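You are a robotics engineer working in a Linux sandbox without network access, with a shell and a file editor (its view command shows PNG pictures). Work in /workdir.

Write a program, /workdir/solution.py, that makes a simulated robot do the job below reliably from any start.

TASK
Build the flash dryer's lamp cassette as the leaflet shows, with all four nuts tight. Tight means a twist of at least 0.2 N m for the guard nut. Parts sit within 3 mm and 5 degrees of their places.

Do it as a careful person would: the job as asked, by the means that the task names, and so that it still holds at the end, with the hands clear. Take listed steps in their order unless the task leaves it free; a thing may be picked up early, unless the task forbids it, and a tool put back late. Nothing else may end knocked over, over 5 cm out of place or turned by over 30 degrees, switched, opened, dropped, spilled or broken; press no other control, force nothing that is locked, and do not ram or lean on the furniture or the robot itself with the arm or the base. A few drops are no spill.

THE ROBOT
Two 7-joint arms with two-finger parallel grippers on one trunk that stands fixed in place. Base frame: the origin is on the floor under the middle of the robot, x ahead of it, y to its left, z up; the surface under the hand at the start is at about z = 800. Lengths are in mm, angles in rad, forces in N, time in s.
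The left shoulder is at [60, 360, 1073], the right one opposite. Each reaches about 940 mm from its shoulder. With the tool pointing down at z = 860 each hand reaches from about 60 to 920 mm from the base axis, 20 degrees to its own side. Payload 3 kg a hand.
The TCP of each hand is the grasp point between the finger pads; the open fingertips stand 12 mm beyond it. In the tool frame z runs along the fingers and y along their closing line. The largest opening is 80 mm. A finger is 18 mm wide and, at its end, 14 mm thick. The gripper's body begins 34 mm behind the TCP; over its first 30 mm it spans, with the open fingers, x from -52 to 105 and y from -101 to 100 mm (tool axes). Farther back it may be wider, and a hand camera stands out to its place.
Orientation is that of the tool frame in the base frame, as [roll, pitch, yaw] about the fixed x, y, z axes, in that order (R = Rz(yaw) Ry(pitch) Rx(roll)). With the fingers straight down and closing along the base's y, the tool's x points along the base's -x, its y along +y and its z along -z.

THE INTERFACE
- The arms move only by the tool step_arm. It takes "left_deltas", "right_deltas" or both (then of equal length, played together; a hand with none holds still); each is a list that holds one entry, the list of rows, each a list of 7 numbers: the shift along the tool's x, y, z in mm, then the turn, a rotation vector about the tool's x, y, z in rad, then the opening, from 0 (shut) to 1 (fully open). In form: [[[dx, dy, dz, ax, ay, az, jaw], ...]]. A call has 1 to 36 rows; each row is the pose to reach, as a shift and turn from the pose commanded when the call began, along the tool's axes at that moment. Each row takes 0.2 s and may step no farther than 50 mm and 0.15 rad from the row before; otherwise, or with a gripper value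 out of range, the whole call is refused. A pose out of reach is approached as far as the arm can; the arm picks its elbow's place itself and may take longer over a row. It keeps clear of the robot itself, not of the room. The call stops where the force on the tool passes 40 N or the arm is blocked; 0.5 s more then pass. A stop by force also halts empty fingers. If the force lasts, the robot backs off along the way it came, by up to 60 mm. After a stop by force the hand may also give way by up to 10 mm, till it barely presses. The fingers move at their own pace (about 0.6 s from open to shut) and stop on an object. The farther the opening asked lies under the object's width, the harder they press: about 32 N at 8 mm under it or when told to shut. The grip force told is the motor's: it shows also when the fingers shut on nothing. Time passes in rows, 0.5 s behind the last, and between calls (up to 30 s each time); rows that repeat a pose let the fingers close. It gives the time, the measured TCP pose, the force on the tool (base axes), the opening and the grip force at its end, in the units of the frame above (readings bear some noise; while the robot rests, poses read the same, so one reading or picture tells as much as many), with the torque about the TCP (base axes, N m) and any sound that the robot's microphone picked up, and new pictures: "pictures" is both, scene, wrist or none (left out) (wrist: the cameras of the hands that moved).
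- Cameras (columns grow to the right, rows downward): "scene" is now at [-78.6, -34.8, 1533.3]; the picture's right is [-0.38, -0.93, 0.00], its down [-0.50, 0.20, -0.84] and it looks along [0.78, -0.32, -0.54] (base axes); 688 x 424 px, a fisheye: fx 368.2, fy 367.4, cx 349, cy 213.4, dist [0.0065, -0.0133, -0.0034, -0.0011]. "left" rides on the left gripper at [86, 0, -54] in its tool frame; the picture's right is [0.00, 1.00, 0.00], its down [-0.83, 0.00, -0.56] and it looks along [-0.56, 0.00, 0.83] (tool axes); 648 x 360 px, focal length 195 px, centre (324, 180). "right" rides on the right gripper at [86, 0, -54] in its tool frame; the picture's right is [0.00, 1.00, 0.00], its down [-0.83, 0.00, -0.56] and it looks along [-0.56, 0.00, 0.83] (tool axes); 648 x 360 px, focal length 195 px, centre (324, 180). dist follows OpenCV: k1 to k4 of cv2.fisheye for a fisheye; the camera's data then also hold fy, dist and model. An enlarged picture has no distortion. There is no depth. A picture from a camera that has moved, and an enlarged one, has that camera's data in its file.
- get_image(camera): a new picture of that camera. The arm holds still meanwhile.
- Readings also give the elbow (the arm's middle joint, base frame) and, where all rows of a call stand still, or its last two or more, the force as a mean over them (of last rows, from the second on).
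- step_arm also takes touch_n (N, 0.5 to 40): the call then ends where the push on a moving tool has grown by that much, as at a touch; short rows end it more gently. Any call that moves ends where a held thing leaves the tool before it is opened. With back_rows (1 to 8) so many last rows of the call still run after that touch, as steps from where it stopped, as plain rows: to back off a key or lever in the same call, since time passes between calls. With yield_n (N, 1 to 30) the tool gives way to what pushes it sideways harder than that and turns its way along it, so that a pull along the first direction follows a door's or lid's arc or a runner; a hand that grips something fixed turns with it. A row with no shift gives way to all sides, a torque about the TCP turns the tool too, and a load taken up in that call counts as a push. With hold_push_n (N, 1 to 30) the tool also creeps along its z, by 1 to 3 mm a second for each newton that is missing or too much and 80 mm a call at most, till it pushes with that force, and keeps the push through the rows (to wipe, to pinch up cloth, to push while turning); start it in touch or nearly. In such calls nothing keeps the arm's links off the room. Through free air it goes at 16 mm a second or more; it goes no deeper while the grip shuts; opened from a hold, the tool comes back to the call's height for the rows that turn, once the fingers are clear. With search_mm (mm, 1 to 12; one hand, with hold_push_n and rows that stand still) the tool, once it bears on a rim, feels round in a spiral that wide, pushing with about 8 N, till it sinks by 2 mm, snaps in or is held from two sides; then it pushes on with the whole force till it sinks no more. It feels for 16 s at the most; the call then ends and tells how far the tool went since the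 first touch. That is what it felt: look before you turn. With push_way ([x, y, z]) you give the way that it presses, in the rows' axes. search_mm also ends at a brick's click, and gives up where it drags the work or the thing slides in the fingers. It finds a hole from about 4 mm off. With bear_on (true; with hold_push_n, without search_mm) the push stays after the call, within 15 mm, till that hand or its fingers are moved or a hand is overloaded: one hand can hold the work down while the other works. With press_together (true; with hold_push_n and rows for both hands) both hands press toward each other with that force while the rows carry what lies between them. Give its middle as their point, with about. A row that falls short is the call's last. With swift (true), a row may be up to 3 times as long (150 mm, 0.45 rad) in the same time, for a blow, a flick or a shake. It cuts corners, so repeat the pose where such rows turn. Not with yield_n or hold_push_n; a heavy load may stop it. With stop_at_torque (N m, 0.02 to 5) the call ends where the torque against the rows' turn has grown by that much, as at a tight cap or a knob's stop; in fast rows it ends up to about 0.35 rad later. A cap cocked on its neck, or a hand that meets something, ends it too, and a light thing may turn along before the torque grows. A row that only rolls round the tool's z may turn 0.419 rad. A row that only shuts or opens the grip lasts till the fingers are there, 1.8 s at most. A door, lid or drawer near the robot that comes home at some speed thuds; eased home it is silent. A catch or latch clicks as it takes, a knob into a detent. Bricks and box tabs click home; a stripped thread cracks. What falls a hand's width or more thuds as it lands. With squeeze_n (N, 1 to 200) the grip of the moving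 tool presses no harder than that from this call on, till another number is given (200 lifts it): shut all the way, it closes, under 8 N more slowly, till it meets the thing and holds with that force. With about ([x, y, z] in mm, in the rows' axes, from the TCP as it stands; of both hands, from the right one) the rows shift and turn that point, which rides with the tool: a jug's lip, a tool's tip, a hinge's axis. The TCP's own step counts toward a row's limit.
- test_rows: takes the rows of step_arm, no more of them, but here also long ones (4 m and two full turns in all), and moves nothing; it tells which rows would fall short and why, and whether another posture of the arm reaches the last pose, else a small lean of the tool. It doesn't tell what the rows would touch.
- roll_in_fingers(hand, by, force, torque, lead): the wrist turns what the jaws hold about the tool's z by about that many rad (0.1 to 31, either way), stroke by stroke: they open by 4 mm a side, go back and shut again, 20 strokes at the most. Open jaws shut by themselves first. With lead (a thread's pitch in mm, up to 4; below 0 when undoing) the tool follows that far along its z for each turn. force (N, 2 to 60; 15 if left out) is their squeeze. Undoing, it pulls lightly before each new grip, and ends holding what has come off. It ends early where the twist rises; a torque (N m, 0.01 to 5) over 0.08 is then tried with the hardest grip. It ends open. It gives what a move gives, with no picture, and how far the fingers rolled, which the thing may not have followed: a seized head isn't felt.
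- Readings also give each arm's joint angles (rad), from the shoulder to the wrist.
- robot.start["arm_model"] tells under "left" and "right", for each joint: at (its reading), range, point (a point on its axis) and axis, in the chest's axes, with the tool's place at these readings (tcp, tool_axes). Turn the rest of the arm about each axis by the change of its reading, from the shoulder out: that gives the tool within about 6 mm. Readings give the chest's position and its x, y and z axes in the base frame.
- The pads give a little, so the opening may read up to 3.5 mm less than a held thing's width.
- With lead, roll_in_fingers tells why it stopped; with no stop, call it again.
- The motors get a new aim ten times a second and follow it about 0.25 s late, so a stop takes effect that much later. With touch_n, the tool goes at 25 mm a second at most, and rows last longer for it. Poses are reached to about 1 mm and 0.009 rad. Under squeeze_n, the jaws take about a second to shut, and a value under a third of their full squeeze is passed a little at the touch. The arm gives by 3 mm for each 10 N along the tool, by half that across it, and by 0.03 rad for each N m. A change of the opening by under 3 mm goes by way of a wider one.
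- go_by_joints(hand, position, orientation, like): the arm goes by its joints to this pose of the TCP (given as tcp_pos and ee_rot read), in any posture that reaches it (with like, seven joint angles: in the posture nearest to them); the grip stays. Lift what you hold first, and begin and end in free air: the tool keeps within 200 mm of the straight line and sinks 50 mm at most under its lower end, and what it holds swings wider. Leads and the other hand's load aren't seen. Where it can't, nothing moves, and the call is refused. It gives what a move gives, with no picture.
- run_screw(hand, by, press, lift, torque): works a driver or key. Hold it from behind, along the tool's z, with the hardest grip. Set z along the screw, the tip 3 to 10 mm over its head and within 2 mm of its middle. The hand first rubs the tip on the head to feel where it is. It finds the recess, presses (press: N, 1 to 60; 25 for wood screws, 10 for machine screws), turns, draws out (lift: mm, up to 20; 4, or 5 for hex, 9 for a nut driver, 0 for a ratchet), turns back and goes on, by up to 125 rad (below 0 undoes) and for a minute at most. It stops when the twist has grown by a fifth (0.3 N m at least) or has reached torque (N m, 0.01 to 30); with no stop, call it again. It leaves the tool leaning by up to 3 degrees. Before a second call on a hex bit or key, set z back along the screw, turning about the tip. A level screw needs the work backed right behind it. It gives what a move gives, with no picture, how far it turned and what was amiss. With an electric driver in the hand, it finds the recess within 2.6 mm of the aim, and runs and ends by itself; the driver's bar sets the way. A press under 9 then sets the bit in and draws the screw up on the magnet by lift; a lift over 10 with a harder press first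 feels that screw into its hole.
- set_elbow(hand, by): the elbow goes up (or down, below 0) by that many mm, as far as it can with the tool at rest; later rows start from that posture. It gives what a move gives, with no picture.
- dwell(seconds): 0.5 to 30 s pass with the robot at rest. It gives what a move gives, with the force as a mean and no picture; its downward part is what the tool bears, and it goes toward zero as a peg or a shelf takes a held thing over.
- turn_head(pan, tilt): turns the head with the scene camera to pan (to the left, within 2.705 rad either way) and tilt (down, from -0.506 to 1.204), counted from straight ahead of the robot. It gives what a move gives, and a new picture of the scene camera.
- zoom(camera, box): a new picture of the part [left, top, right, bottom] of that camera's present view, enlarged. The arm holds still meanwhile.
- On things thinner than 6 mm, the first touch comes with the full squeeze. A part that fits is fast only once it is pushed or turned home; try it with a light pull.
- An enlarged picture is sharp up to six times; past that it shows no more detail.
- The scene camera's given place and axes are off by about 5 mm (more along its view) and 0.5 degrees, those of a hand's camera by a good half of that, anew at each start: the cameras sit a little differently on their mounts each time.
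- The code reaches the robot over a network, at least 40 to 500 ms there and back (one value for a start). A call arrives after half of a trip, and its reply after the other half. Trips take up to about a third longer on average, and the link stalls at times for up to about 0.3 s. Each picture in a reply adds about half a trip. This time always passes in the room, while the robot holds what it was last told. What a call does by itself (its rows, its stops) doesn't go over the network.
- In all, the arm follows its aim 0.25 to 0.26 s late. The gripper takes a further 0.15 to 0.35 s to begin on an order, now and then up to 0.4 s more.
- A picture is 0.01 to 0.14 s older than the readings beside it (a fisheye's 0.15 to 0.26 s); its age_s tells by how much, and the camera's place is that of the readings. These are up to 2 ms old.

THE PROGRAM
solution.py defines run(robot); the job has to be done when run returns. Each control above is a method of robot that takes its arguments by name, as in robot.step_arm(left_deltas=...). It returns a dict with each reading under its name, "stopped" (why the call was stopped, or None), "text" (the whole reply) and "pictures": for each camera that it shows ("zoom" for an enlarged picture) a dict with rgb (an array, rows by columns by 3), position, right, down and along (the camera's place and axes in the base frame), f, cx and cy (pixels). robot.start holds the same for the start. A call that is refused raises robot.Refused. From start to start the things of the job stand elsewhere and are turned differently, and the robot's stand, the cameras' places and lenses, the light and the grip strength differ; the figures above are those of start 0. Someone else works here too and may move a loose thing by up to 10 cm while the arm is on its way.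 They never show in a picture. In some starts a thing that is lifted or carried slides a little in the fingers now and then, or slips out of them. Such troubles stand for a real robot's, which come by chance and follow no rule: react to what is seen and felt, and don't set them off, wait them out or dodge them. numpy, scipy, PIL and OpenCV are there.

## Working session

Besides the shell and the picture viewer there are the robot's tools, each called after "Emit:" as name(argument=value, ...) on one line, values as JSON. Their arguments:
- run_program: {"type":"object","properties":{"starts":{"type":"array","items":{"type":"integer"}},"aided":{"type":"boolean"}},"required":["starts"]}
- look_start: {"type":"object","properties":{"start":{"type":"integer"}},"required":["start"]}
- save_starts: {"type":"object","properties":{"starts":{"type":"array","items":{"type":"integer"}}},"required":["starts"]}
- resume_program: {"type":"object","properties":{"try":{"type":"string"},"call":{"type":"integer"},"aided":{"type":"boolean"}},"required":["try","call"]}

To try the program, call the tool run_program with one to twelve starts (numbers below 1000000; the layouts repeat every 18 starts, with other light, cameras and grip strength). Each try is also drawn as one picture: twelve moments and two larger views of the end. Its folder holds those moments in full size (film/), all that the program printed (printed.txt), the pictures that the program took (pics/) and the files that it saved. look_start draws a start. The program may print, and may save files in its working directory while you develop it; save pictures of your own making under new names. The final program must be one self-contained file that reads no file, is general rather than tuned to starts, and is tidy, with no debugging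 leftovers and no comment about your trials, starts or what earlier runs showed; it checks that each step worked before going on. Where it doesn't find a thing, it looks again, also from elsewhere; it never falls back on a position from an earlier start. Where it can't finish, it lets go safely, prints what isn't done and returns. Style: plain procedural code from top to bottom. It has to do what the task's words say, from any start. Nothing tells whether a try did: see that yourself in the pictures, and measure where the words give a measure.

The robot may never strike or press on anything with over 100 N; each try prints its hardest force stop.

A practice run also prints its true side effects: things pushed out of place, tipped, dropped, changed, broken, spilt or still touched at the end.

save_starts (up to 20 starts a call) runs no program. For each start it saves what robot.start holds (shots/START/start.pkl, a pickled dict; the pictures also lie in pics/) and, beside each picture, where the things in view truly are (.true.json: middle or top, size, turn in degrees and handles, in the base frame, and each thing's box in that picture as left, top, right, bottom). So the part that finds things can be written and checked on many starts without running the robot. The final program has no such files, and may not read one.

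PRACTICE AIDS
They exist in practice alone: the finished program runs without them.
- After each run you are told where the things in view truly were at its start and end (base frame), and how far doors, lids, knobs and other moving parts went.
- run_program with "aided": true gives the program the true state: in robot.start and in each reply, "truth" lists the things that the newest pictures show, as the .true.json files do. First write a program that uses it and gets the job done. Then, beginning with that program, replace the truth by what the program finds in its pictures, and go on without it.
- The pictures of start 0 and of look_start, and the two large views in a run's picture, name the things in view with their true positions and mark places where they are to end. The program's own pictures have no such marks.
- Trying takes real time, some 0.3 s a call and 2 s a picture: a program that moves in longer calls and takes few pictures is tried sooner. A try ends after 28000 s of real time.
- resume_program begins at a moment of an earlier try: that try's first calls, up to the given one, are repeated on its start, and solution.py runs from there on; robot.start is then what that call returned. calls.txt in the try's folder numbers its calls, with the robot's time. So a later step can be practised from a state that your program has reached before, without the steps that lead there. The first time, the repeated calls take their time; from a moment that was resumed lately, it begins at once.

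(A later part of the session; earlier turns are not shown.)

View /workdir/tmp/m.png

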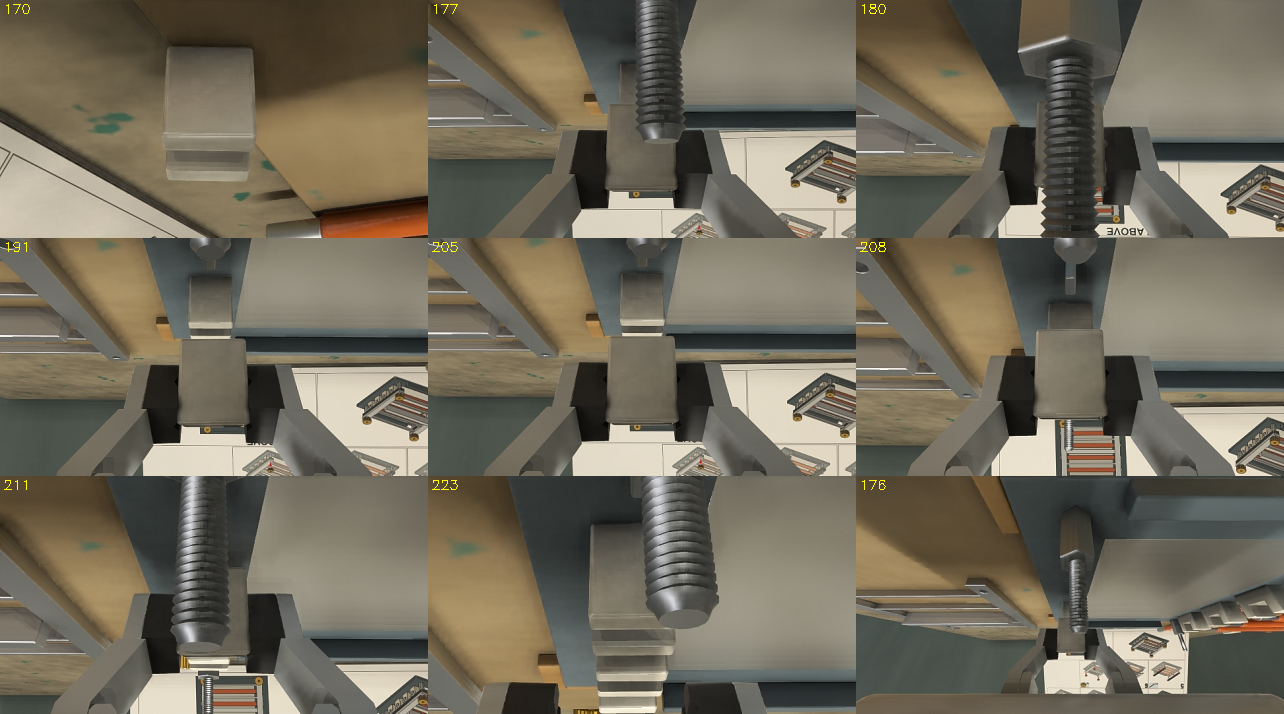

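```bash
cd /workdir && grep -h " grip " runs/01[4-7]_*/log.txt | awk '$NF>1.2*$(NF-1)' | cut -c1-170; echo; awk '$1>=283' runs/017_start4/log.txt | grep -v "travel\|bench\|there? [sbgn]" | cut -c1-190 | head -120
```

```text
47 108   grip <1.1 0.0 7.9 y90.0 t180.0> -> <1.1 0.0 7.7 y89.9 t178.4> <1.1 0.0 7.7 y89.9 t178.4>
49 110   grip <1.1 0.0 7.7 y89.9 t178.4> -> <0.8 0.0 8.0 y89.8 t178.4> <1.1 0.1 7.8 y89.8 t178.3>
66 139   grip <0.2 0.0 7.4 y90.0 t180.0> -> <-0.5 0.0 7.2 y89.8 t179.5> <-0.5 0.0 7.2 y89.8 t179.5>
68 141   grip <-0.5 0.0 7.2 y89.8 t179.5> -> <0.0 -0.0 6.5 y89.8 t178.8> <0.1 0.0 6.5 y89.8 t178.8>
83 166   grip <0.7 0.0 7.1 y90.0 t180.0> -> <0.8 0.1 6.5 y89.9 t178.5> <0.8 0.1 6.5 y89.9 t178.5>
85 168   grip <0.8 0.1 6.5 y89.9 t178.5> -> <1.2 0.0 6.1 y89.9 t179.3> <1.2 0.0 6.1 y89.9 t179.3>
100 195   grip <-0.4 0.0 5.4 y90.0 t170.0> -> <-0.1 0.0 4.3 y90.0 t169.0> <-0.1 0.0 4.3 y90.0 t169.0>
102 197   grip <-0.1 0.0 4.3 y90.0 t169.0> -> <0.2 0.0 4.2 y90.0 t168.7> <0.2 0.0 4.2 y90.0 t168.7>
119 242   grip <0.6 0.0 10.4 y90.0 t165.0> -> <0.4 0.0 9.8 y90.1 t164.5> <0.4 0.0 9.8 y90.1 t164.5>
121 244   grip <0.4 0.0 9.8 y90.1 t164.5> -> <-0.2 0.0 10.2 y90.2 t164.2> <0.3 0.0 9.9 y90.1 t164.3>
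139 276   grip <0.1 0.0 7.7 y180.0 t180.0> -> <-0.2 -0.0 7.4 y-179.8 t178.3> <-0.2 -0.0 7.4 y-179.8 t178.3>
153 302   grip <0.3 0.0 5.8 y90.0 t175.0> -> <0.1 -0.0 5.6 y90.0 t174.4> <0.1 -0.0 5.6 y90.0 t174.4>
167 324   grip <-0.2 0.0 6.9 y90.0 t175.0> -> <-1.0 -0.0 7.0 y89.9 t175.3> <-0.9 -0.0 6.9 y89.9 t175.4>
169 326   grip <-1.0 -0.0 7.0 y89.9 t175.3> -> <-1.4 -0.1 7.4 y89.9 t174.6> <-1.2 -0.1 7.3 y89.9 t174.7>
188 373   grip <2.8 0.0 9.4 y90.0 t150.0> -> <2.3 -0.2 7.7 y89.9 t150.6> <2.1 -0.2 8.5 y89.9 t149.6>
190 375   grip <2.3 -0.2 7.7 y89.9 t150.6> -> <1.2 -0.3 8.4 y89.9 t152.8> <1.2 -0.3 8.4 y89.9 t152.8>
220 432   grip <0.4 0.0 7.3 y90.0 t80.0> -> <-2.5 0.2 8.1 y90.0 t80.0> <0.3 -0.1 6.6 y89.9 t79.4>
234 459   grip <-3.0 0.0 6.4 y90.0 t120.0> -> <-4.4 -0.0 7.1 y90.1 t121.3> <-4.3 -0.0 7.0 y90.1 t121.4>
248 482   grip <0.3 0.0 6.8 y90.0 t175.0> -> <2.8 0.1 6.2 y90.1 t168.3> <1.4 0.0 5.2 y90.1 t174.5>
250 490   grip <2.8 0.1 6.2 y90.1 t168.3> -> <4.0 0.0 5.4 y90.1 t168.8> <4.0 0.0 5.4 y90.1 t168.8>
252 492   grip <4.0 0.0 5.4 y90.1 t168.8> -> <2.7 0.1 6.0 y90.1 t169.2> <3.3 0.1 5.7 y90.1 t169.1>
261 515   grip <2.7 0.1 6.0 y90.1 t169.2> -> <4.0 0.0 5.4 y90.1 t168.8> <4.0 0.0 5.4 y90.1 t168.8>
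263 516   grip <4.0 0.0 5.4 y90.1 t168.8> -> <0.3 -0.0 7.3 y90.1 t169.7> <2.3 0.1 6.2 y90.1 t169.3>
272 553   grip <0.3 -0.0 7.3 y90.1 t169.7> -> <1.5 0.0 7.8 y90.1 t177.3> <2.1 -0.0 6.4 y90.1 t169.0>
274 559   grip <1.5 0.0 7.8 y90.1 t177.3> -> <1.4 0.0 7.8 y90.1 t177.1> <1.4 0.0 7.8 y90.1 t177.1>
288 580   grip <0.6 0.0 7.5 y90.0 t180.0> -> <-0.3 0.0 7.5 y90.0 t179.1> <-0.3 0.0 7.5 y90.0 t179.1>
290 582   grip <-0.3 0.0 7.5 y90.0 t179.1> -> <0.0 0.0 7.3 y90.1 t179.1> <0.0 0.0 7.3 y90.1 t179.1>
314 615   grip <-0.2 0.0 4.8 y180.0 t180.0> -> <-0.1 0.1 6.5 y179.8 t179.8> <-0.1 0.1 6.5 y179.8 t179.8>
317 617   grip <-0.1 0.1 6.5 y179.8 t179.8> -> <0.0 0.2 6.9 y179.8 t179.9> <0.0 0.2 6.9 y179.8 t179.9>
333 638   grip <1.1 0.0 2.9 y180.0 t180.0> -> <1.7 0.1 1.4 y179.9 t178.0> <1.9 0.1 2.6 y179.9 t176.9>
336 640   grip <1.7 0.1 1.4 y179.9 t178.0> -> <1.7 0.2 1.1 y179.8 t178.2> <1.7 0.2 1.2 y179.8 t178.1>
352 661   grip <0.5 0.0 2.4 y180.0 t180.0> -> <1.1 0.1 0.8 y179.9 t177.2> <1.1 0.1 0.8 y179.9 t177.2>
355 663   grip <1.1 0.1 0.8 y179.9 t177.2> -> <1.0 0.2 0.2 y179.9 t177.4> <1.0 0.2 0.2 y179.9 t177.4>
371 684   grip <-1.2 0.0 4.6 y180.0 t180.0> -> <-0.6 0.2 3.1 y179.9 t177.2> <-0.6 0.2 3.1 y179.9 t177.2>
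374 686   grip <-0.6 0.2 3.1 y179.9 t177.2> -> <-0.2 -0.0 5.2 y-179.9 t174.8> <-0.7 0.2 2.8 y179.8 t177.4>
390 707   grip <-0.7 0.0 4.2 y180.0 t180.0> -> <0.8 0.1 0.1 y179.9 t179.3> <1.1 0.1 2.7 y179.9 t176.9>
393 710   grip <0.8 0.1 0.1 y179.9 t179.3> -> <0.8 0.2 1.0 y179.8 t178.4> <0.8 0.2 1.0 y179.8 t178.4>
409 730   grip <-0.9 0.0 4.7 y180.0 t180.0> -> <-0.2 0.2 3.0 y-180.0 t176.6> <-0.2 0.2 3.0 y-180.0 t176.6>
412 732   grip <-0.2 0.2 3.0 y-180.0 t176.6> -> <-0.2 0.1 2.7 y-179.9 t176.7> <-0.2 0.1 2.7 y-179.9 t176.7>
47 123   grip <-0.4 0.0 8.7 y90.0 t180.0> -> <1.6 0.2 6.5 y90.0 t168.8> <-0.7 0.2 8.8 y89.9 t178.4>
49 126   grip <1.6 0.2 6.5 y90.0 t168.8> -> <-1.1 0.2 9.0 y89.9 t178.7> <1.5 0.2 6.7 y90.0 t168.2>
51 130   grip <-1.1 0.2 9.0 y89.9 t178.7> -> <-1.4 0.3 9.3 y89.8 t178.5> <-1.1 0.3 9.0 y89.8 t178.5>
53 132   grip <-1.4 0.3 9.3 y89.8 t178.5> -> <1.4 0.2 6.6 y89.8 t168.7> <-1.0 0.3 9.0 y89.7 t178.6>
62 157   grip <1.4 0.2 6.6 y89.8 t168.7> -> <-1.0 0.2 8.8 y89.7 t178.9> <1.4 0.2 6.7 y89.8 t168.1>
64 162   grip <-1.0 0.2 8.8 y89.7 t178.9> -> <-1.0 0.3 8.9 y89.7 t178.9> <-1.0 0.3 8.9 y89.7 t178.9>
78 187   grip <-0.4 0.0 7.1 y90.0 t180.0> -> <-0.5 0.2 7.0 y89.9 t178.7> <-0.5 0.2 7.0 y89.9 t178.7>
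80 190   grip <-0.5 0.2 7.0 y89.9 t178.7> -> <0.0 0.2 6.8 y89.8 t178.2> <0.0 0.2 6.8 y89.8 t178.2>
95 217   grip <0.9 0.0 6.9 y90.0 t180.0> -> <-0.5 0.2 7.7 y90.0 t179.4> <-0.5 0.2 7.7 y90.0 t179.4>
97 220   grip <-0.5 0.2 7.7 y90.0 t179.4> -> <-0.6 0.2 7.5 y89.9 t179.6> <-0.6 0.2 7.5 y89.9 t179.6>
112 250   grip <-0.7 0.0 7.4 y90.0 t180.0> -> <-0.7 0.2 6.5 y89.9 t179.5> <-0.7 0.2 6.5 y89.9 t179.5>
114 253   grip <-0.7 0.2 6.5 y89.9 t179.5> -> <-1.1 0.2 6.9 y89.9 t179.9> <-0.7 0.1 6.7 y89.9 t179.9>
129 286   grip <0.1 0.0 7.3 y90.0 t180.0> -> <-1.0 0.2 7.5 y89.9 t178.7> <-0.0 0.2 6.9 y89.9 t178.5>
131 289   grip <-1.0 0.2 7.5 y89.9 t178.7> -> <1.4 0.2 4.8 y89.9 t170.3> <0.3 0.2 6.4 y89.9 t179.6>
140 318   grip <1.4 0.2 4.8 y89.9 t170.3> -> <0.1 0.2 6.5 y89.9 t179.9> <2.7 0.2 4.0 y90.0 t170.1>
142 326   grip <0.1 0.2 6.5 y89.9 t179.9> -> <-0.7 0.3 7.3 y89.9 t178.5> <0.3 0.3 6.3 y89.9 t179.9>
144 329   grip <-0.7 0.3 7.3 y89.9 t178.5> -> <0.4 0.2 6.4 y89.9 t179.6> <0.4 0.2 6.4 y89.9 t179.6>
160 365   grip <1.0 0.0 8.7 y90.0 t165.0> -> <1.0 0.3 8.3 y89.9 t165.3> <1.2 0.2 8.2 y89.9 t165.2>
162 368   grip <1.0 0.3 8.3 y89.9 t165.3> -> <1.0 0.2 8.3 y89.9 t165.9> <1.0 0.2 8.3 y89.9 t165.9>
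177 400   grip <-4.2 0.0 8.0 y90.0 t170.0> -> <-6.0 0.2 6.9 y90.1 t170.9> <-6.0 0.2 6.9 y90.1 t170.9>
179 402   grip <-6.0 0.2 6.9 y90.1 t170.9> -> <-6.0 0.2 7.0 y90.3 t170.7> <-6.0 0.2 7.0 y90.3 t170.7>
194 437   grip <-0.9 0.0 7.2 y90.0 t125.0> -> <-2.1 0.1 10.3 y89.8 t132.6> <-1.5 0.2 7.7 y89.9 t125.1>
196 442   grip <-2.1 0.1 10.3 y89.8 t132.6> -> <-2.3 0.2 10.4 y89.7 t132.7> <-2.3 0.2 10.1 y89.8 t131.4>
210 469   grip <0.6 0.0 8.8 y90.0 t180.0> -> <-1.4 0.0 10.2 y89.8 t179.4> <-1.0 0.1 9.9 y89.9 t179.4>
212 471   grip <-1.4 0.0 10.2 y89.8 t179.4> -> <-0.6 0.2 9.4 y89.8 t179.5> <-0.7 0.2 9.5 y89.8 t179.5>
228 506   grip <-0.2 0.0 7.4 y180.0 t115.0> -> <-1.0 0.0 7.0 y-180.0 t116.3> <-1.0 0.0 7.0 y-180.0 t116.3>
242 534   grip <-1.0 0.0 6.6 y90.0 t180.0> -> <-1.5 0.2 6.4 y90.0 t179.5> <-1.5 0.2 6.4 y90.1 t179.5>
244 537   grip <-1.5 0.2 6.4 y90.0 t179.5> -> <-1.5 0.2 6.5 y90.0 t179.2> <-1.3 0.2 6.3 y90.0 t179.1>
268 575   grip <-0.3 0.0 4.2 y180.0 t180.0> -> <-0.0 0.5 7.2 y-180.0 t178.4> <-0.0 0.5 7.2 y-180.0 t178.4>
271 579   grip <-0.0 0.5 7.2 y-180.0 t178.4> -> <-0.0 0.5 7.1 y-179.9 t178.4> <0.0 0.5 7.7 y-179.9 t178.0>
287 603   grip <-0.4 0.0 3.7 y180.0 t180.0> -> <1.3 0.5 1.9 y179.9 t177.3> <1.3 0.5 1.9 y179.9 t177.3>
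290 606   grip <1.3 0.5 1.9 y179.9 t177.3> -> <1.3 0.6 1.0 y179.8 t177.8> <1.3 0.6 1.0 y179.8 t177.8>
306 631   grip <-0.5 0.0 3.8 y180.0 t180.0> -> <0.3 0.4 1.8 y179.9 t179.8> <0.3 0.4 2.4 y179.9 t179.3>
309 634   grip <0.3 0.4 1.8 y179.9 t179.8> -> <0.7 0.3 2.9 y179.9 t178.4> <0.6 0.4 1.2 y179.9 t179.8>
325 661   grip <-1.1 0.0 4.4 y180.0 t180.0> -> <-0.5 0.5 9.9 y179.7 t178.4> <-0.6 0.4 8.8 y179.7 t179.2>
328 664   grip <-0.5 0.5 9.9 y179.7 t178.4> -> <-0.5 0.4 10.2 y179.8 t178.2> <-0.5 0.4 10.2 y179.8 t178.2>
344 688   grip <0.6 0.0 6.9 y180.0 t180.0> -> <1.4 0.4 4.4 y179.8 t178.9> <1.4 0.4 4.4 y179.8 t178.9>
347 691   grip <1.4 0.4 4.4 y179.8 t178.9> -> <1.5 0.4 3.8 y179.9 t178.8> <1.5 0.4 3.8 y179.9 t178.8>
363 715   grip <1.2 0.0 7.0 y180.0 t180.0> -> <2.1 0.4 7.3 y179.7 t178.0> <1.9 0.4 5.4 y179.8 t179.6>
366 718   grip <2.1 0.4 7.3 y179.7 t178.0> -> <2.0 0.5 5.7 y179.7 t179.0> <2.0 0.5 5.7 y179.7 t179.0>
382 742   grip <-0.2 0.0 6.2 y180.0 t180.0> -> <0.9 0.4 5.0 y179.8 t178.0> <0.9 0.4 5.0 y179.8 t178.0>
385 745   grip <0.9 0.4 5.0 y179.8 t178.0> -> <0.8 0.4 4.0 y179.8 t179.0> <0.8 0.4 4.0 y179.8 t179.0>
401 770   grip <-0.2 0.0 6.6 y180.0 t180.0> -> <1.1 0.5 4.4 y-179.8 t177.2> <1.1 0.5 4.4 y-179.8 t177.2>
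404 773   grip <1.1 0.5 4.4 y-179.8 t177.2> -> <0.9 0.5 1.8 y-179.9 t179.3> <1.1 0.5 3.2 y-179.9 t178.0>
421 800   grip <-15.8 0.0 6.8 y180.0 t180.0> -> <-15.8 0.4 4.5 y179.9 t178.5> <-15.8 0.4 4.5 y179.9 t178.5>
424 803   grip <-15.8 0.4 4.5 y179.9 t178.5> -> <-15.1 0.4 3.8 y-179.9 t178.2> <-15.1 0.4 4.2 y-179.9 t177.9>
440 828   grip <-0.3 0.0 3.4 y180.0 t175.0> -> <0.0 0.5 2.6 y180.0 t179.3> <1.8 0.5 2.3 y-180.0 t179.7>
443 831   grip <0.0 0.5 2.6 y180.0 t179.3> -> <2.2 0.5 3.0 y179.9 t178.6> <0.4 0.5 2.7 y179.9 t178.8>
47 115   grip <1.2 0.0 6.9 y90.0 t180.0> -> <0.2 -0.0 7.0 y89.9 t179.1> <0.2 -0.0 7.0 y89.9 t179.1>
49 117   grip <0.2 -0.0 7.0 y89.9 t179.1> -> <0.5 -0.0 6.6 y89.8 t178.5> <0.5 -0.0 6.6 y89.8 t178.5>
66 150   grip <0.6 0.0 7.6 y90.0 t180.0> -> <-0.6 0.1 7.5 y90.0 t179.1> <-0.6 0.1 7.5 y90.0 t179.1>
68 152   grip <-0.6 0.1 7.5 y90.0 t179.1> -> <-0.5 0.1 7.2 y89.9 t179.8> <-0.4 0.1 7.1 y89.9 t179.9>
86 186   grip <-0.0 0.0 10.1 y90.0 t180.0> -> <-2.1 0.1 11.3 y89.9 t179.2> <-1.9 0.1 11.1 y90.0 t179.2>
88 188   grip <-2.1 0.1 11.3 y89.9 t179.2> -> <-1.9 0.1 11.1 y89.9 t179.0> <-1.9 0.1 11.1 y89.9 t179.0>
105 213   grip <-0.5 0.0 7.4 y90.0 t180.0> -> <-2.0 0.1 7.4 y90.0 t179.2> <-2.0 0.1 7.4 y90.0 t179.2>
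107 215   grip <-2.0 0.1 7.4 y90.0 t179.2> -> <-2.0 0.1 7.4 y90.0 t179.1> <-2.0 0.1 7.4 y90.0 t179.1>
126 256   grip <0.3 0.0 5.9 y90.0 t160.0> -> <-0.9 0.1 6.6 y89.9 t160.2> <-0.9 0.1 6.6 y89.9 t160.2>
128 258   grip <-0.9 0.1 6.6 y89.9 t160.2> -> <-0.9 0.1 6.6 y89.8 t160.3> <-0.9 0.1 6.6 y89.8 t160.3>
146 300   grip <-0.0 0.0 9.7 y90.0 t175.0> -> <-0.7 0.4 8.8 y90.1 t172.7> <-0.7 0.4 8.8 y90.1 t172.7>
148 302   grip <-0.7 0.4 8.8 y90.1 t172.7> -> <-0.7 0.4 8.7 y90.1 t173.1> <-0.7 0.4 8.7 y90.1 t173.1>
165 336   grip <0.2 0.0 7.0 y90.0 t165.0> -> <5.7 0.5 4.1 y90.1 t163.1> <5.7 0.5 4.1 y90.1 t163.1>
167 342   grip <5.7 0.5 4.1 y90.1 t163.1> -> <6.2 0.5 3.8 y90.2 t162.8> <6.2 0.5 3.8 y90.2 t162.8>
181 365   grip <-0.4 0.0 6.8 y90.0 t180.0> -> <-2.5 0.5 6.4 y90.2 t179.2> <-2.2 0.5 6.2 y90.2 t179.1>
183 367   grip <-2.5 0.5 6.4 y90.2 t179.2> -> <-1.9 0.5 5.9 y90.2 t179.6> <-1.9 0.5 5.9 y90.2 t179.6>
201 405   grip <-0.4 0.0 9.0 y180.0 t135.0> -> <0.4 0.2 9.5 y-179.8 t136.2> <0.4 0.2 9.5 y-179.8 t136.2>
215 440   grip <-0.1 0.0 9.9 y180.0 t125.0> -> <-2.8 0.2 11.7 y179.6 t121.2> <-0.2 0.3 9.7 y-179.7 t125.1>
217 442   grip <-2.8 0.2 11.7 y179.6 t121.2> -> <-1.5 0.2 10.5 y179.6 t122.4> <-1.7 0.2 10.7 y179.5 t122.3>
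231 470   grip <-0.5 0.0 6.0 y90.0 t180.0> -> <-1.3 0.4 6.1 y90.1 t178.3> <-1.3 0.4 6.1 y90.1 t178.3>
233 472   grip <-1.3 0.4 6.1 y90.1 t178.3> -> <-0.8 0.5 5.4 y90.2 t179.4> <-0.7 0.5 5.3 y90.2 t179.4>
250 498   grip <0.7 0.0 7.2 y90.0 t180.0> -> <-0.1 0.3 7.1 y90.1 t179.5> <-0.1 0.3 7.1 y90.1 t179.5>
252 500   grip <-0.1 0.3 7.1 y90.1 t179.5> -> <0.0 0.4 7.1 y90.0 t179.3> <0.3 0.4 6.9 y90.0 t179.2>
269 527   grip <0.2 0.0 6.9 y90.0 t180.0> -> <-1.4 0.3 7.6 y90.0 t179.3> <-1.2 0.3 7.4 y90.1 t179.4>
271 529   grip <-1.4 0.3 7.6 y90.0 t179.3> -> <-0.7 0.4 7.1 y90.0 t179.5> <-0.8 0.4 7.2 y90.0 t179.5>
288 568   grip <-0.7 0.0 6.9 y180.0 t110.0> -> <-1.4 0.4 5.9 y-178.5 t111.7> <-1.3 0.4 5.9 y-178.5 t111.8>
302 593   grip <0.2 0.0 6.5 y90.0 t180.0> -> <-0.5 0.4 6.0 y90.1 t177.8> <-0.3 0.5 5.8 y90.1 t178.2>
304 595   grip <-0.5 0.4 6.0 y90.1 t177.8> -> <-0.0 0.5 5.5 y90.1 t179.0> <-0.0 0.5 5.5 y90.1 t179.0>
322 625   grip <-0.1 0.0 6.9 y90.0 t180.0> -> <-1.1 0.5 7.0 y90.1 t179.8> <-1.1 0.5 7.0 y90.1 t179.8>
324 627   grip <-1.1 0.5 7.0 y90.1 t179.8> -> <-1.0 0.5 6.9 y90.1 t179.6> <-0.8 0.5 6.8 y90.1 t179.5>
354 674   grip <0.3 0.0 4.0 y180.0 t175.0> -> <0.5 0.2 4.3 y-179.8 t172.9> <0.5 0.2 4.3 y-179.8 t172.9>
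357 677   grip <0.5 0.2 4.3 y-179.8 t172.9> -> <0.5 0.1 4.1 y-179.9 t173.0> <0.5 0.1 4.1 y-179.9 t173.0>
373 701   grip <-0.2 0.0 3.9 y180.0 t180.0> -> <-0.4 0.2 4.3 y179.8 t179.1> <-0.4 0.2 4.7 y179.8 t178.6>
376 704   grip <-0.4 0.2 4.3 y179.8 t179.1> -> <-0.3 0.1 4.7 y179.8 t178.4> <-0.3 0.1 4.7 y179.8 t178.4>
392 725   grip <-0.2 0.0 3.5 y180.0 t180.0> -> <-0.3 0.2 1.2 y179.9 t178.8> <-0.2 0.1 2.4 y179.9 t177.8>
395 728   grip <-0.3 0.2 1.2 y179.9 t178.8> -> <-0.2 0.1 1.7 y179.9 t178.4> <-0.2 0.1 1.7 y179.9 t178.4>
411 752   grip <0.7 0.0 3.5 y180.0 t180.0> -> <0.8 0.1 3.9 y179.9 t178.4> <0.8 0.1 3.9 y179.9 t178.4>
414 754   grip <0.8 0.1 3.9 y179.9 t178.4> -> <0.7 0.1 4.2 y179.8 t178.2> <0.7 0.1 4.2 y179.8 t178.2>
47 105   grip <1.4 0.0 7.2 y90.0 t180.0> -> <1.0 -0.0 7.6 y89.9 t179.5> <1.0 -0.0 7.6 y89.9 t179.5>
49 107   grip <1.0 -0.0 7.6 y89.9 t179.5> -> <0.9 -0.1 7.3 y89.9 t178.9> <0.9 -0.1 7.3 y89.9 t178.9>
64 132   grip <1.1 0.0 7.3 y90.0 t180.0> -> <1.2 0.0 7.7 y90.0 t179.6> <1.2 0.0 7.7 y90.0 t179.6>
66 134   grip <1.2 0.0 7.7 y90.0 t179.6> -> <1.2 0.0 7.7 y89.9 t179.9> <1.2 0.0 7.7 y89.9 t179.9>
81 159   grip <-0.6 0.0 7.4 y90.0 t180.0> -> <-0.6 -0.0 8.0 y89.9 t179.6> <-0.6 -0.0 8.0 y89.9 t179.6>
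83 161   grip <-0.6 -0.0 8.0 y89.9 t179.6> -> <-0.7 -0.1 7.5 y89.9 t179.2> <-0.7 -0.1 7.5 y89.9 t179.2>
98 190   grip <0.4 0.0 7.7 y90.0 t75.0> -> <0.1 -0.0 7.8 y90.0 t75.1> <0.1 -0.0 7.8 y90.0 t75.1>
112 217   grip <0.4 0.0 7.8 y90.0 t165.0> -> <-0.4 -0.1 7.9 y90.0 t165.4> <-0.4 -0.1 7.9 y90.0 t165.4>
114 219   grip <-0.4 -0.1 7.9 y90.0 t165.4> -> <-0.3 -0.1 7.8 y89.9 t164.4> <-0.3 -0.1 7.8 y89.9 t164.4>
129 250   grip <-0.6 0.0 8.4 y90.0 t110.0> -> <-1.2 0.0 9.6 y90.0 t113.7> <-1.2 0.0 9.6 y90.0 t113.7>
161 316   grip <1.1 0.0 7.1 y180.0 t120.0> -> <1.1 -0.0 7.2 y-179.8 t118.3> <1.1 -0.0 7.2 y-179.8 t118.3>
176 348   grip <0.4 0.0 7.1 y90.0 t180.0> -> <0.8 -0.1 6.6 y89.9 t179.9> <0.8 -0.1 6.6 y89.9 t179.9>
178 350   grip <0.8 -0.1 6.6 y89.9 t179.9> -> <-0.1 -0.1 10.2 y89.8 t163.4> <0.8 -0.1 7.1 y89.9 t179.7>
199 399   grip <3.9 0.0 10.4 y90.0 t150.0> -> <3.7 -0.1 10.2 y90.0 t149.1> <3.7 -0.1 10.2 y90.0 t149.1>
201 402   grip <3.7 -0.1 10.2 y90.0 t149.1> -> <3.7 -0.1 10.2 y90.0 t148.9> <3.7 -0.1 10.2 y90.0 t148.9>
317 614   grip <-0.7 0.0 13.3 y90.0 t175.0> -> <-1.0 -0.1 13.1 y89.9 t174.8> <-1.0 -0.1 13.1 y89.9 t174.8>
320 618   grip <-1.0 -0.1 13.1 y89.9 t174.8> -> <-0.2 -0.1 18.8 y89.9 t168.3> <-1.1 -0.1 13.2 y89.9 t174.5>
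322 621   grip <-0.2 -0.1 18.8 y89.9 t168.3> -> <-0.3 -0.1 18.9 y89.9 t169.9> <-0.3 -0.1 18.9 y89.9 t169.9>
325 625   grip <-0.3 -0.1 18.9 y89.9 t169.9> -> <-1.6 -0.1 9.6 y89.9 t167.7> <-0.1 -0.1 18.8 y89.8 t170.4>
328 631   grip <-0.3 -0.1 18.9 y89.9 t169.9> -> <-2.9 -0.0 10.7 y89.9 t163.6> <-0.7 -0.1 19.2 y89.9 t171.3>
330 634   grip <-2.9 -0.0 10.7 y89.9 t163.6> -> <-3.1 -0.0 10.9 y89.8 t163.4> <-3.1 -0.0 10.9 y89.8 t163.4>
345 658   grip <0.1 0.0 7.5 y90.0 t175.0> -> <-0.7 -0.0 7.7 y89.9 t178.1> <-0.7 -0.0 7.7 y89.9 t178.1>
< truncated lines 148-214 >
... 6.3 y90.2 t177.5> <-0.6 0.0 6.3 y90.2 t179.5>
253 563   grip <-0.9 0.0 7.3 y90.0 t180.0> -> <-1.9 0.0 7.2 y90.0 t179.5> <-1.9 0.0 7.2 y90.0 t179.5>
255 565   grip <-1.9 0.0 7.2 y90.0 t179.5> -> <-1.7 0.0 7.7 y90.0 t178.6> <-1.7 0.0 7.7 y90.0 t178.6>
273 600   grip <-0.1 0.0 14.8 y90.0 t180.0> -> <-0.4 0.1 14.8 y90.0 t179.7> <-0.4 0.1 14.8 y90.0 t179.7>
275 602   grip <-0.4 0.1 14.8 y90.0 t179.7> -> <-0.4 0.1 14.8 y90.0 t179.3> <-0.4 0.1 14.8 y90.0 t179.3>
294 646   grip <-0.2 0.0 13.6 y90.0 t165.0> -> <-0.6 0.1 13.8 y90.0 t165.9> <-0.5 0.1 13.7 y90.0 t165.4>
296 648   grip <-0.6 0.1 13.8 y90.0 t165.9> -> <-0.5 0.1 13.7 y90.0 t165.9> <-0.5 0.1 13.7 y90.0 t165.9>
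320 684   grip <-0.4 0.0 3.0 y180.0 t175.0> -> <-0.3 -0.0 4.1 y179.8 t174.0> <-0.6 -0.1 3.1 y179.9 t175.1>
323 686   grip <-0.3 -0.0 4.1 y179.8 t174.0> -> <-0.6 -0.1 3.1 y179.8 t175.1> <-0.6 -0.1 3.1 y179.8 t175.1>
339 710   grip <0.7 0.0 3.5 y180.0 t180.0> -> <0.2 -0.0 3.5 y180.0 t179.5> <0.3 -0.0 3.8 y180.0 t179.9>
342 712   grip <0.2 -0.0 3.5 y180.0 t179.5> -> <0.2 -0.0 3.4 y180.0 t179.6> <0.2 -0.0 3.4 y180.0 t179.6>
358 736   grip <0.5 0.0 4.6 y180.0 t180.0> -> <-1.0 -0.0 4.6 y179.8 t180.0> <-1.0 -0.0 4.6 y179.8 t180.0>
361 739   grip <-1.0 -0.0 4.6 y179.8 t180.0> -> <-0.9 -0.0 4.6 y179.8 t180.0> <-0.9 -0.0 4.6 y179.8 t180.0>
378 768   grip <44.5 0.0 9.0 y180.0 t180.0> -> <44.5 0.0 6.2 y-179.9 t178.2> <44.5 0.0 6.2 y-179.9 t178.2>
381 771   grip <44.5 0.0 6.2 y-179.9 t178.2> -> <44.3 -0.0 6.2 y-179.9 t178.1> <44.3 -0.0 6.2 y-179.9 t178.1>
405 806   grip <-0.6 0.0 8.2 y180.0 t180.0> -> <-0.5 -0.1 10.5 y179.6 t179.2> <-0.5 -0.1 10.1 y179.6 t179.5>
408 808   grip <-0.5 -0.1 10.5 y179.6 t179.2> -> <-0.7 -0.2 11.2 y179.7 t178.4> <-0.8 -0.2 10.5 y179.7 t179.0>
425 841   grip <-1.0 0.0 7.8 y180.0 t180.0> -> <-1.5 -0.0 9.9 y180.0 t179.8> <-1.5 0.0 9.6 y180.0 t179.9>
428 843   grip <-1.5 -0.0 9.9 y180.0 t179.8> -> <-1.6 0.0 9.8 y180.0 t179.9> <-1.6 0.0 9.9 y180.0 t179.8>
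452 877   grip <-1.5 0.0 6.0 y90.0 t180.0> -> <-1.7 0.2 9.8 y89.9 t179.9> <-1.6 0.0 6.5 y90.2 t179.8>
455 879   grip <-1.7 0.2 9.8 y89.9 t179.9> -> <-1.7 -0.1 9.5 y89.9 t179.6> <-1.7 -0.1 9.5 y89.9 t179.6>
478 915   grip <-0.3 0.0 6.0 y180.0 t175.0> -> <-0.9 -0.1 6.7 y-180.0 t174.9> <-0.9 -0.1 6.7 y-180.0 t174.9>
480 917   grip <-0.9 -0.1 6.7 y-180.0 t174.9> -> <-0.9 -0.2 6.7 y-180.0 t175.0> <-0.9 -0.2 6.7 y-180.0 t175.0>
483 920   grip <-0.9 -0.2 6.7 y-180.0 t175.0> -> <1.7 -0.1 5.0 y-180.0 t173.6> <0.7 -0.2 5.1 y-180.0 t176.7>
486 922   grip <1.7 -0.1 5.0 y-180.0 t173.6> -> <1.7 0.0 5.1 y-180.0 t172.7> <1.7 0.0 5.1 y-180.0 t172.7>
489 925   grip <1.7 0.0 5.1 y-180.0 t172.7> -> <1.9 -0.0 5.0 y-180.0 t172.0> <1.9 -0.0 5.0 y-180.0 t172.0>
492 928   grip <1.9 -0.0 5.0 y-180.0 t172.0> -> <2.1 -0.0 4.9 y-180.0 t171.2> <2.1 -0.0 4.9 y-180.0 t171.2>
508 957   grip <-0.9 0.0 6.6 y180.0 t180.0> -> <-1.5 -0.1 6.9 y-180.0 t179.8> <-1.5 -0.1 6.9 y-180.0 t179.8>
510 959   grip <-1.5 -0.1 6.9 y-180.0 t179.8> -> <-1.7 -0.2 7.1 y-180.0 t179.9> <-1.7 -0.2 7.1 y-180.0 t179.9>
513 962   grip <-1.7 -0.2 7.1 y-180.0 t179.9> -> <0.3 -0.2 5.9 y-180.0 t178.8> <0.3 -0.2 5.9 y-180.0 t178.8>
516 965   grip <0.3 -0.2 5.9 y-180.0 t178.8> -> <1.1 -0.1 5.9 y-180.0 t177.7> <1.1 -0.1 5.9 y-180.0 t177.7>
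519 968   grip <1.1 -0.1 5.9 y-180.0 t177.7> -> <1.4 -0.1 5.8 y-180.0 t176.2> <1.4 -0.1 5.8 y-180.0 t176.2>
522 970   grip <1.4 -0.1 5.8 y-180.0 t176.2> -> <1.6 -0.1 5.8 y-180.0 t175.2> <1.6 -0.1 5.8 y-180.0 t175.2>
539 1006   grip <-0.1 0.0 5.9 y180.0 t180.0> -> <-1.9 0.0 7.3 y-180.0 t179.8> <-0.7 0.0 6.6 y-180.0 t179.3>
541 1008   grip <-1.9 0.0 7.3 y-180.0 t179.8> -> <-1.5 -0.1 7.0 y-180.0 t179.7> <-1.5 -0.1 7.0 y-180.0 t179.7>
544 1011   grip <-1.5 -0.1 7.0 y-180.0 t179.7> -> <-0.1 0.2 5.1 y180.0 t178.1> <-0.1 0.2 5.1 y180.0 t178.1>
547 1014   grip <-0.1 0.2 5.1 y180.0 t178.1> -> <-1.3 0.3 5.9 y180.0 t178.6> <-1.3 0.3 5.9 y180.0 t178.6>
550 1017   grip <-1.3 0.3 5.9 y180.0 t178.6> -> <-1.1 0.2 5.8 y180.0 t177.2> <-1.1 0.2 5.8 y180.0 t177.2>
553 1019   grip <-1.1 0.2 5.8 y180.0 t177.2> -> <2.1 0.2 4.9 y180.0 t175.2> <2.1 0.2 4.9 y180.0 t175.2>
558 1031   grip <2.1 0.2 4.9 y180.0 t175.2> -> <0.1 0.0 6.1 y180.0 t175.0> <0.1 0.0 6.1 y180.0 t175.0>
572 1054   grip <0.8 0.0 6.4 y180.0 t180.0> -> <0.1 0.0 6.8 y-180.0 t179.1> <0.1 0.0 6.8 y-180.0 t179.1>
574 1056   grip <0.1 0.0 6.8 y-180.0 t179.1> -> <-0.1 0.0 6.9 y-180.0 t179.1> <-0.1 0.0 6.9 y-180.0 t179.1>
577 1059   grip <-0.1 0.0 6.9 y-180.0 t179.1> -> <2.8 0.0 5.2 y180.0 t176.5> <2.8 0.0 5.2 y180.0 t176.5>
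580 1061   grip <2.8 0.0 5.2 y180.0 t176.5> -> <3.8 0.2 5.3 y-180.0 t174.8> <3.7 0.2 5.3 y-180.0 t174.8>
583 1064   grip <3.8 0.2 5.3 y-180.0 t174.8> -> <4.4 0.2 5.0 y-180.0 t172.7> <4.4 0.2 5.0 y-180.0 t172.7>
586 1067   grip <4.4 0.2 5.0 y-180.0 t172.7> -> <4.5 0.2 5.0 y-180.0 t170.6> <4.6 0.2 5.0 y-180.0 t170.6>
124 232   grip <0.5 0.0 7.4 y90.0 t170.0> -> <0.3 -0.1 7.3 y90.0 t164.0> <0.7 -0.1 6.1 y90.0 t170.0> 39.60 87.23
268 495   grip <0.3 0.0 14.8 y90.0 t45.0> -> <-0.6 0.1 14.9 y90.1 t43.7> <1.4 0.1 17.6 y90.2 t48.1> -7.48 40.00
186 318   grip <-0.3 0.1 5.9 y90.0 t169.6> -> <-2.4 -0.1 7.0 y90.0 t169.5> <-1.8 0.0 6.4 y90.0 t162.7> 35.00 49.43
173 334   grip <0.2 0.0 6.9 y90.0 t160.0> -> <-2.1 0.1 8.3 y90.1 t156.1> <-4.3 0.1 7.6 y90.2 t162.6> 10.35 32.88
176 337   grip <-4.3 0.1 7.6 y90.2 t162.6> -> <-4.0 0.1 7.4 y90.3 t157.2> <-8.3 0.0 7.7 y90.2 t158.2> -4.12 2.06
388 542   grip <-0.3 0.0 3.7 y90.0 t180.0> -> <0.2 -0.0 3.9 y90.0 t179.9> <-0.2 -0.1 7.1 y90.0 t179.8> 57.48 69.01
415 574   grip <0.5 0.0 6.3 y180.0 t170.0> -> <-1.5 0.0 7.1 y180.0 t172.1> <-0.8 -0.0 6.6 y-180.0 t170.4> 37.30 44.84
154 330   grip <0.5 0.0 13.7 y90.0 t175.0> -> <0.3 -0.1 13.7 y90.0 t170.4> <1.1 -0.1 15.9 y90.0 t172.6> 14.21 81.48
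205 485   grip <-0.6 -0.1 8.1 y90.2 t152.4> -> <1.1 -0.2 7.5 y90.1 t149.8> <0.1 -0.1 6.8 y90.1 t160.5> 34.39 57.73
351 696   grip <-87.2 0.0 28.3 y180.0 t170.0> -> <-87.9 -0.5 28.2 y-179.7 t170.3> <-94.2 -0.0 32.2 y180.0 t171.3> 7.50 10.00
366 723   grip <0.0 0.0 7.5 y180.0 t180.0> -> <0.0 0.0 8.9 y-179.8 t179.9> <-6.1 -0.1 12.2 y-179.7 t177.3> 40.18 67.16
443 850   grip <0.0 0.0 4.9 y90.0 t180.0> -> <-0.5 0.4 4.2 y89.7 t179.3> <0.3 -0.3 11.6 y89.8 t179.9> -1.92 98.81
133 266   grip <0.3 0.0 9.2 y90.0 t160.0> -> <-0.1 -0.1 8.2 y89.9 t159.9> <-0.4 -0.1 8.5 y90.0 t161.0> 38.91 56.83
209 478   grip <1.2 0.0 6.0 y90.0 t145.0> -> <1.2 -0.1 5.2 y89.9 t139.5> <4.8 -0.3 8.2 y89.5 t145.0> 5.47 56.50

286 634   refit lamp <653.4 235.7 806.4 y3.0 t0.0> -> <652.2 236.2 804.5 y3.2 t1.2> 25.00
286 634   rests <652.2 236.2 806.4 y3.3 t0.0> True True 15.50
286 634    there? lamp <652.2 236.2 806.4 y3.3 t0.0> 0.71 145 0.95
288 637   refit lamp <652.2 236.2 806.4 y3.3 t0.0> -> <652.1 236.1 803.9 y3.2 t1.3> 83.00
288 637   rests <652.0 236.2 806.4 y3.2 t0.0> True True 67.46
288 637    there? lamp <652.0 236.2 806.4 y3.2 t0.0> 0.94 135 0.96
288 637  replan (<652.0 236.2 813.4 y-176.8 t180.0> <-0.0 0.0 7.0 y180.0 t180.0> 23.00 True 1.13)
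290 643     ! step_arm touch 3 
290 643   at part (0.45 -0.97 10.81) (0.30 0.10 -0.30)
291 645 STATE 9 open; real 1623 cpu 98
300 651    there? lamp <653.0 235.6 806.4 y3.1 t0.0> 0.72 212 0.98
300 651    there? lamp <867.7 -98.6 806.4 y90.9 t0.0> 0.69 115 0.80
300 651    there? lamp <732.0 -180.3 837.8 y89.9 t0.0> 0.86 349 0.92
300 651    there? lamp <695.1 -181.2 837.8 y89.9 t0.0> 0.79 349 0.92
300 651 STATE 9 open; real 1639 cpu 99
300 651 PLAN left lamp <652.0 236.2 806.4 y3.2 t0.0> <652.0 236.2 813.4 y-176.8 t180.0> 23.00 True 3.63
302 663   refit lamp <652.0 236.2 806.4 y3.2 t0.0> -> <652.2 236.3 804.9 y3.1 t0.8> 43.00
302 663   rests <652.2 236.3 806.4 y3.2 t0.0> True False 32.97
302 663    there? lamp <652.2 236.3 806.4 y3.2 t0.0> 0.83 138 0.95
304 667   refit lamp <652.2 236.3 806.4 y3.2 t0.0> -> <652.0 236.1 803.1 y3.2 t1.9> 93.00
304 667   rests <652.1 236.2 806.4 y3.2 t0.0> False True 84.15
304 667    there? lamp <652.1 236.2 806.4 y3.2 t0.0> 0.94 132 0.95
304 667  replan (<652.1 236.2 813.4 y-176.8 t180.0> <-0.0 0.0 7.0 y180.0 t180.0> 23.00 True 3.13)
306 672     ! step_arm touch 3 
306 672   at part (1.60 -0.95 10.81) (-0.90 -0.20 -0.10)
307 674 STATE 9 open; real 1653 cpu 101
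316 680    there? lamp <653.0 235.6 806.4 y3.1 t0.0> 0.72 212 0.98
316 680    there? lamp <867.7 -98.7 806.4 y90.9 t0.0> 0.67 115 0.80
316 680    there? lamp <732.0 -180.3 837.8 y89.9 t0.0> 0.86 346 0.92
316 680    there? lamp <695.1 -181.2 837.8 y89.9 t0.0> 0.79 349 0.92
316 680 STATE 9 open; real 1670 cpu 102
316 680 PLAN left lamp <652.1 236.2 806.4 y3.2 t0.0> <652.1 236.2 813.4 y-176.8 t180.0> 23.00 True 5.63
318 693   refit lamp <652.1 236.2 806.4 y3.2 t0.0> -> <652.1 236.2 804.4 y3.2 t1.2> 27.50
318 693   rests <651.9 236.2 806.4 y3.2 t0.0> True True 18.00
318 693    there? lamp <651.9 236.2 806.4 y3.2 t0.0> 0.70 146 0.96
320 696   refit lamp <651.9 236.2 806.4 y3.2 t0.0> -> <652.0 236.0 802.2 y3.2 t2.4> 78.49
320 696   rests <652.1 236.1 806.4 y3.2 t0.0> False True 75.78
320 696    there? lamp <652.1 236.1 806.4 y3.2 t0.0> 0.93 139 0.97
320 696  replan (<652.1 236.1 813.4 y-176.8 t180.0> <-0.0 0.0 7.0 y180.0 t180.0> 23.00 True 5.13)
322 702   at part (-0.66 -0.28 -0.19) (0.00 0.30 0.30)
324 706   holding 12.10 20.70 (0.30 0.10 0.00)
324 706  put True <655.7 -180.9 837.8 y-90.2 t7.5> 0.15
327 712   grip <-0.7 0.0 6.8 y180.0 t180.0> -> <-0.4 -0.1 6.8 y179.9 t179.9> <-0.4 -0.1 6.8 y179.9 t179.9> 61.15 61.12
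327 712    there? lamp <655.7 -181.8 870.1 y-89.6 t7.6> 0.89 169 0.72
330 715   grip <-0.4 -0.1 6.8 y179.9 t179.9> -> <-0.3 -0.0 6.4 y179.8 t179.7> <-0.2 -0.0 7.0 y179.7 t179.7> 57.03 54.36
330 715    there? lamp <657.4 -180.7 855.6 y-90.5 t7.6> 0.88 165 0.70
332 721     ! step_arm touch 4 
332 721   short (-0.11 -0.02 0.21) (0.70 0.50 -0.10)
332 721   short (-0.11 -0.02 0.21) (0.70 0.50 -0.10)
335 724   refit lamp <655.7 -181.0 837.8 y-90.0 t7.5> -> <656.2 -180.4 838.0 y-90.1 t7.5> 40.00
335 724    there? lamp <656.2 -180.4 838.0 y-90.1 t7.5> 0.88 118 0.82
335 724 STATE 8 open; real 1718 cpu 105
339 743   refit lamp <867.7 -98.7 806.4 y90.9 t0.0> -> <866.5 -97.5 802.7 y90.3 t0.2> 58.68
339 743   rests <867.4 -98.6 806.4 y90.4 t0.0> True True 57.14
339 743    there? lamp <867.4 -98.6 806.4 y90.4 t0.0> 0.88 155 0.90
341 746   refit lamp <867.4 -98.6 806.4 y90.4 t0.0> -> <867.2 -98.3 805.8 y90.4 t0.1> 116
341 746   rests <867.4 -98.6 806.4 y90.3 t0.0> True False 111
341 746    there? lamp <867.4 -98.6 806.4 y90.3 t0.0> 0.94 128 0.91
341 746 FREE lamp <867.4 -98.6 806.4 y90.3 t0.0> (0.48 -80.00 -0.00) (right <861.7 -98.6 823.8 y0.3 t162.0> <862.1 -168.6 823.8 y0.3 t162.0> (0.42 -70.00 -0.00))
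344 772     ! step_arm touch 3 
344 772   drag <861.7 -98.6 823.8 y0.3 t162.0> <862.1 -168.6 823.8 y0.3 t162.0> (0.77 -0.87 0.33)
345 777   dragged (0.65 0.83 -8.10) (7.10 3.20 2.70)
347 780   refit lamp <867.8 -168.6 806.4 y90.3 t0.0> -> <868.6 -164.7 805.6 y90.8 t0.9> -10.99
347 780   rests <868.9 -164.6 806.4 y90.5 t0.0> True False -4.75
347 780    there? lamp <868.9 -164.6 806.4 y90.5 t0.0> 0.51 149 0.00
347 780    there? lamp <868.8 -155.0 806.4 y90.5 t0.0> 0.52 145 0.00
347 780 STATE 8 open; real 1776 cpu 119
356 790    there? lamp <731.9 -180.3 837.8 y89.9 t0.0> 0.86 353 0.92
356 790    there? lamp <695.0 -181.1 837.8 y90.0 t0.0> 0.79 347 0.93
356 790    there? lamp <656.8 -180.3 837.8 y-90.2 t7.5> 0.82 381 0.92
356 790    there? lamp <877.8 -130.6 806.4 y90.8 t0.0> 0.74 208 0.79
356 790 STATE 8 open; real 1798 cpu 121
356 790 PLAN right lamp <877.8 -130.6 806.4 y90.8 t0.0> <877.1 -219.6 817.7 y-89.2 t170.0> 16.00 False 20.68
358 806   refit lamp <877.8 -130.6 806.4 y90.8 t0.0> -> <882.0 -129.7 803.4 y90.8 t0.8> 60.14
358 806   rests <881.8 -132.0 806.4 y90.7 t0.0> True True 57.00
358 806    there? lamp <881.8 -132.0 806.4 y90.7 t0.0> 0.94 140 0.99
360 810   refit lamp <881.8 -132.0 806.4 y90.7 t0.0> -> <881.7 -130.5 804.6 y90.8 t0.4> 91.03
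360 810   rests <881.5 -132.1 806.4 y90.7 t0.0> True False 87.00
360 810    there? lamp <881.5 -132.1 806.4 y90.7 t0.0> 0.92 107 0.96
360 810  replan None
360 810 STATE 8 open; real 1811 cpu 122
360 810 FREE lamp <881.5 -132.1 806.4 y90.7 t0.0> (0.75 -60.00 -0.00) (right <875.9 -132.2 823.8 y-179.3 t162.0> <876.6 -192.2 823.8 y-179.3 t162.0> (0.75 -60.00 -0.00))
363 829     ! step_arm touch 3 
363 829   drag <875.9 -132.2 823.8 y-179.3 t162.0> <876.6 -192.2 823.8 y-179.3 t162.0> (1.22 -0.04 0.83)
364 834   dragged (-0.72 0.15 -5.20) (-0.40 -0.30 -0.20)
366 837   refit lamp <882.3 -192.1 806.4 y90.7 t0.0> -> <898.4 -186.2 802.5 y89.4 t0.9> 44.50
366 837   rests <894.9 -184.0 806.4 y89.4 t0.0> False True 13.63
366 837    there? lamp <898.4 -186.2 802.5 y89.4 t0.9> 0.94 143 0.95
366 837 STATE 8 open; real 1840 cpu 130
366 837 FREE lamp <898.4 -186.2 802.5 y89.4 t0.9> None False
366 837 STATE 8 open; real 1841 cpu 130
368 848   refit lamp <898.4 -186.2 802.5 y89.4 t0.9> -> <893.5 -184.1 805.3 y90.7 t0.3> 66.50
368 848   rests <893.8 -184.2 806.4 y90.6 t0.0> True False 69.44
368 848    there? lamp <893.8 -184.2 806.4 y90.6 t0.0> 0.94 154 0.91
370 851   refit lamp <893.8 -184.2 806.4 y90.6 t0.0> -> <893.5 -184.2 805.6 y90.6 t0.0> 132
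370 851   rests <893.8 -184.4 806.4 y90.6 t0.0> True False 127
370 851    there? lamp <893.8 -184.4 806.4 y90.6 t0.0> 0.94 143 0.91
370 851 STATE 8 open; real 1854 cpu 131
370 851 PLAN right lamp <893.8 -184.4 806.4 y90.6 t0.0> <891.7 -273.5 817.5 y-89.4 t165.0> 20.00 False 26.81
372 862   refit lamp <893.8 -184.4 806.4 y90.6 t0.0> -> <894.2 -182.2 802.6 y90.9 t1.0> 47.98
372 862   rests <893.6 -185.3 806.4 y90.8 t0.0> False True 44.50
372 862    there? lamp <893.6 -185.3 806.4 y90.8 t0.0> 0.91 117 0.96
374 865   refit lamp <893.6 -185.3 806.4 y90.8 t0.0> -> <894.1 -183.4 804.5 y90.8 t0.4> 86.63
374 865   rests <893.9 -185.2 806.4 y90.6 t0.0> True False 90.00
374 865    there? lamp <893.9 -185.2 806.4 y90.6 t0.0> 0.93 111 0.92
374 865  replan (<891.9 -274.2 817.5 y-89.4 t165.0> <-89.0 0.0 11.5 y180.0 t180.0> 20.00 False 26.81)
376 871     ! step_arm touch 5 
376 871   at part (-1.84 0.10 0.79) (0.30 0.80 0.20)
378 874   holding 8.50 25.70 (-0.30 -0.10 -0.50)
378 874  put False <609.7 49.0 818.4 y105.0 t0.0> 5.69
379 877     ! step_arm stopped in row 7 (right hand): the held thing left the tool; the commanded pose is now the measured one
379 877 STATE 8 open; real 1874 cpu 132
388 884    there? lamp <731.9 -180.3 837.8 y89.9 t0.0> 0.86 353 0.92
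388 884    there? lamp <695.0 -181.3 837.8 y90.0 t0.0> 0.78 354 0.93
388 884    there? lamp <656.8 -180.3 837.8 y-90.2 t7.5> 0.83 381 0.92
388 884    there? lamp <895.0 -186.5 806.4 y90.7 t0.0> 0.79 194 0.75
388 884 STATE 8 open; real 1893 cpu 134
388 884 PLAN right lamp <895.0 -186.5 806.4 y90.7 t0.0> <893.2 -275.5 817.5 y-89.3 t165.0> 20.00 False 19.36
390 898   refit lamp <895.0 -186.5 806.4 y90.7 t0.0> -> <899.5 -185.3 802.7 y90.7 t1.1> 52.50
390 898   rests <898.9 -188.0 806.4 y90.5 t0.0> False True 49.00
```

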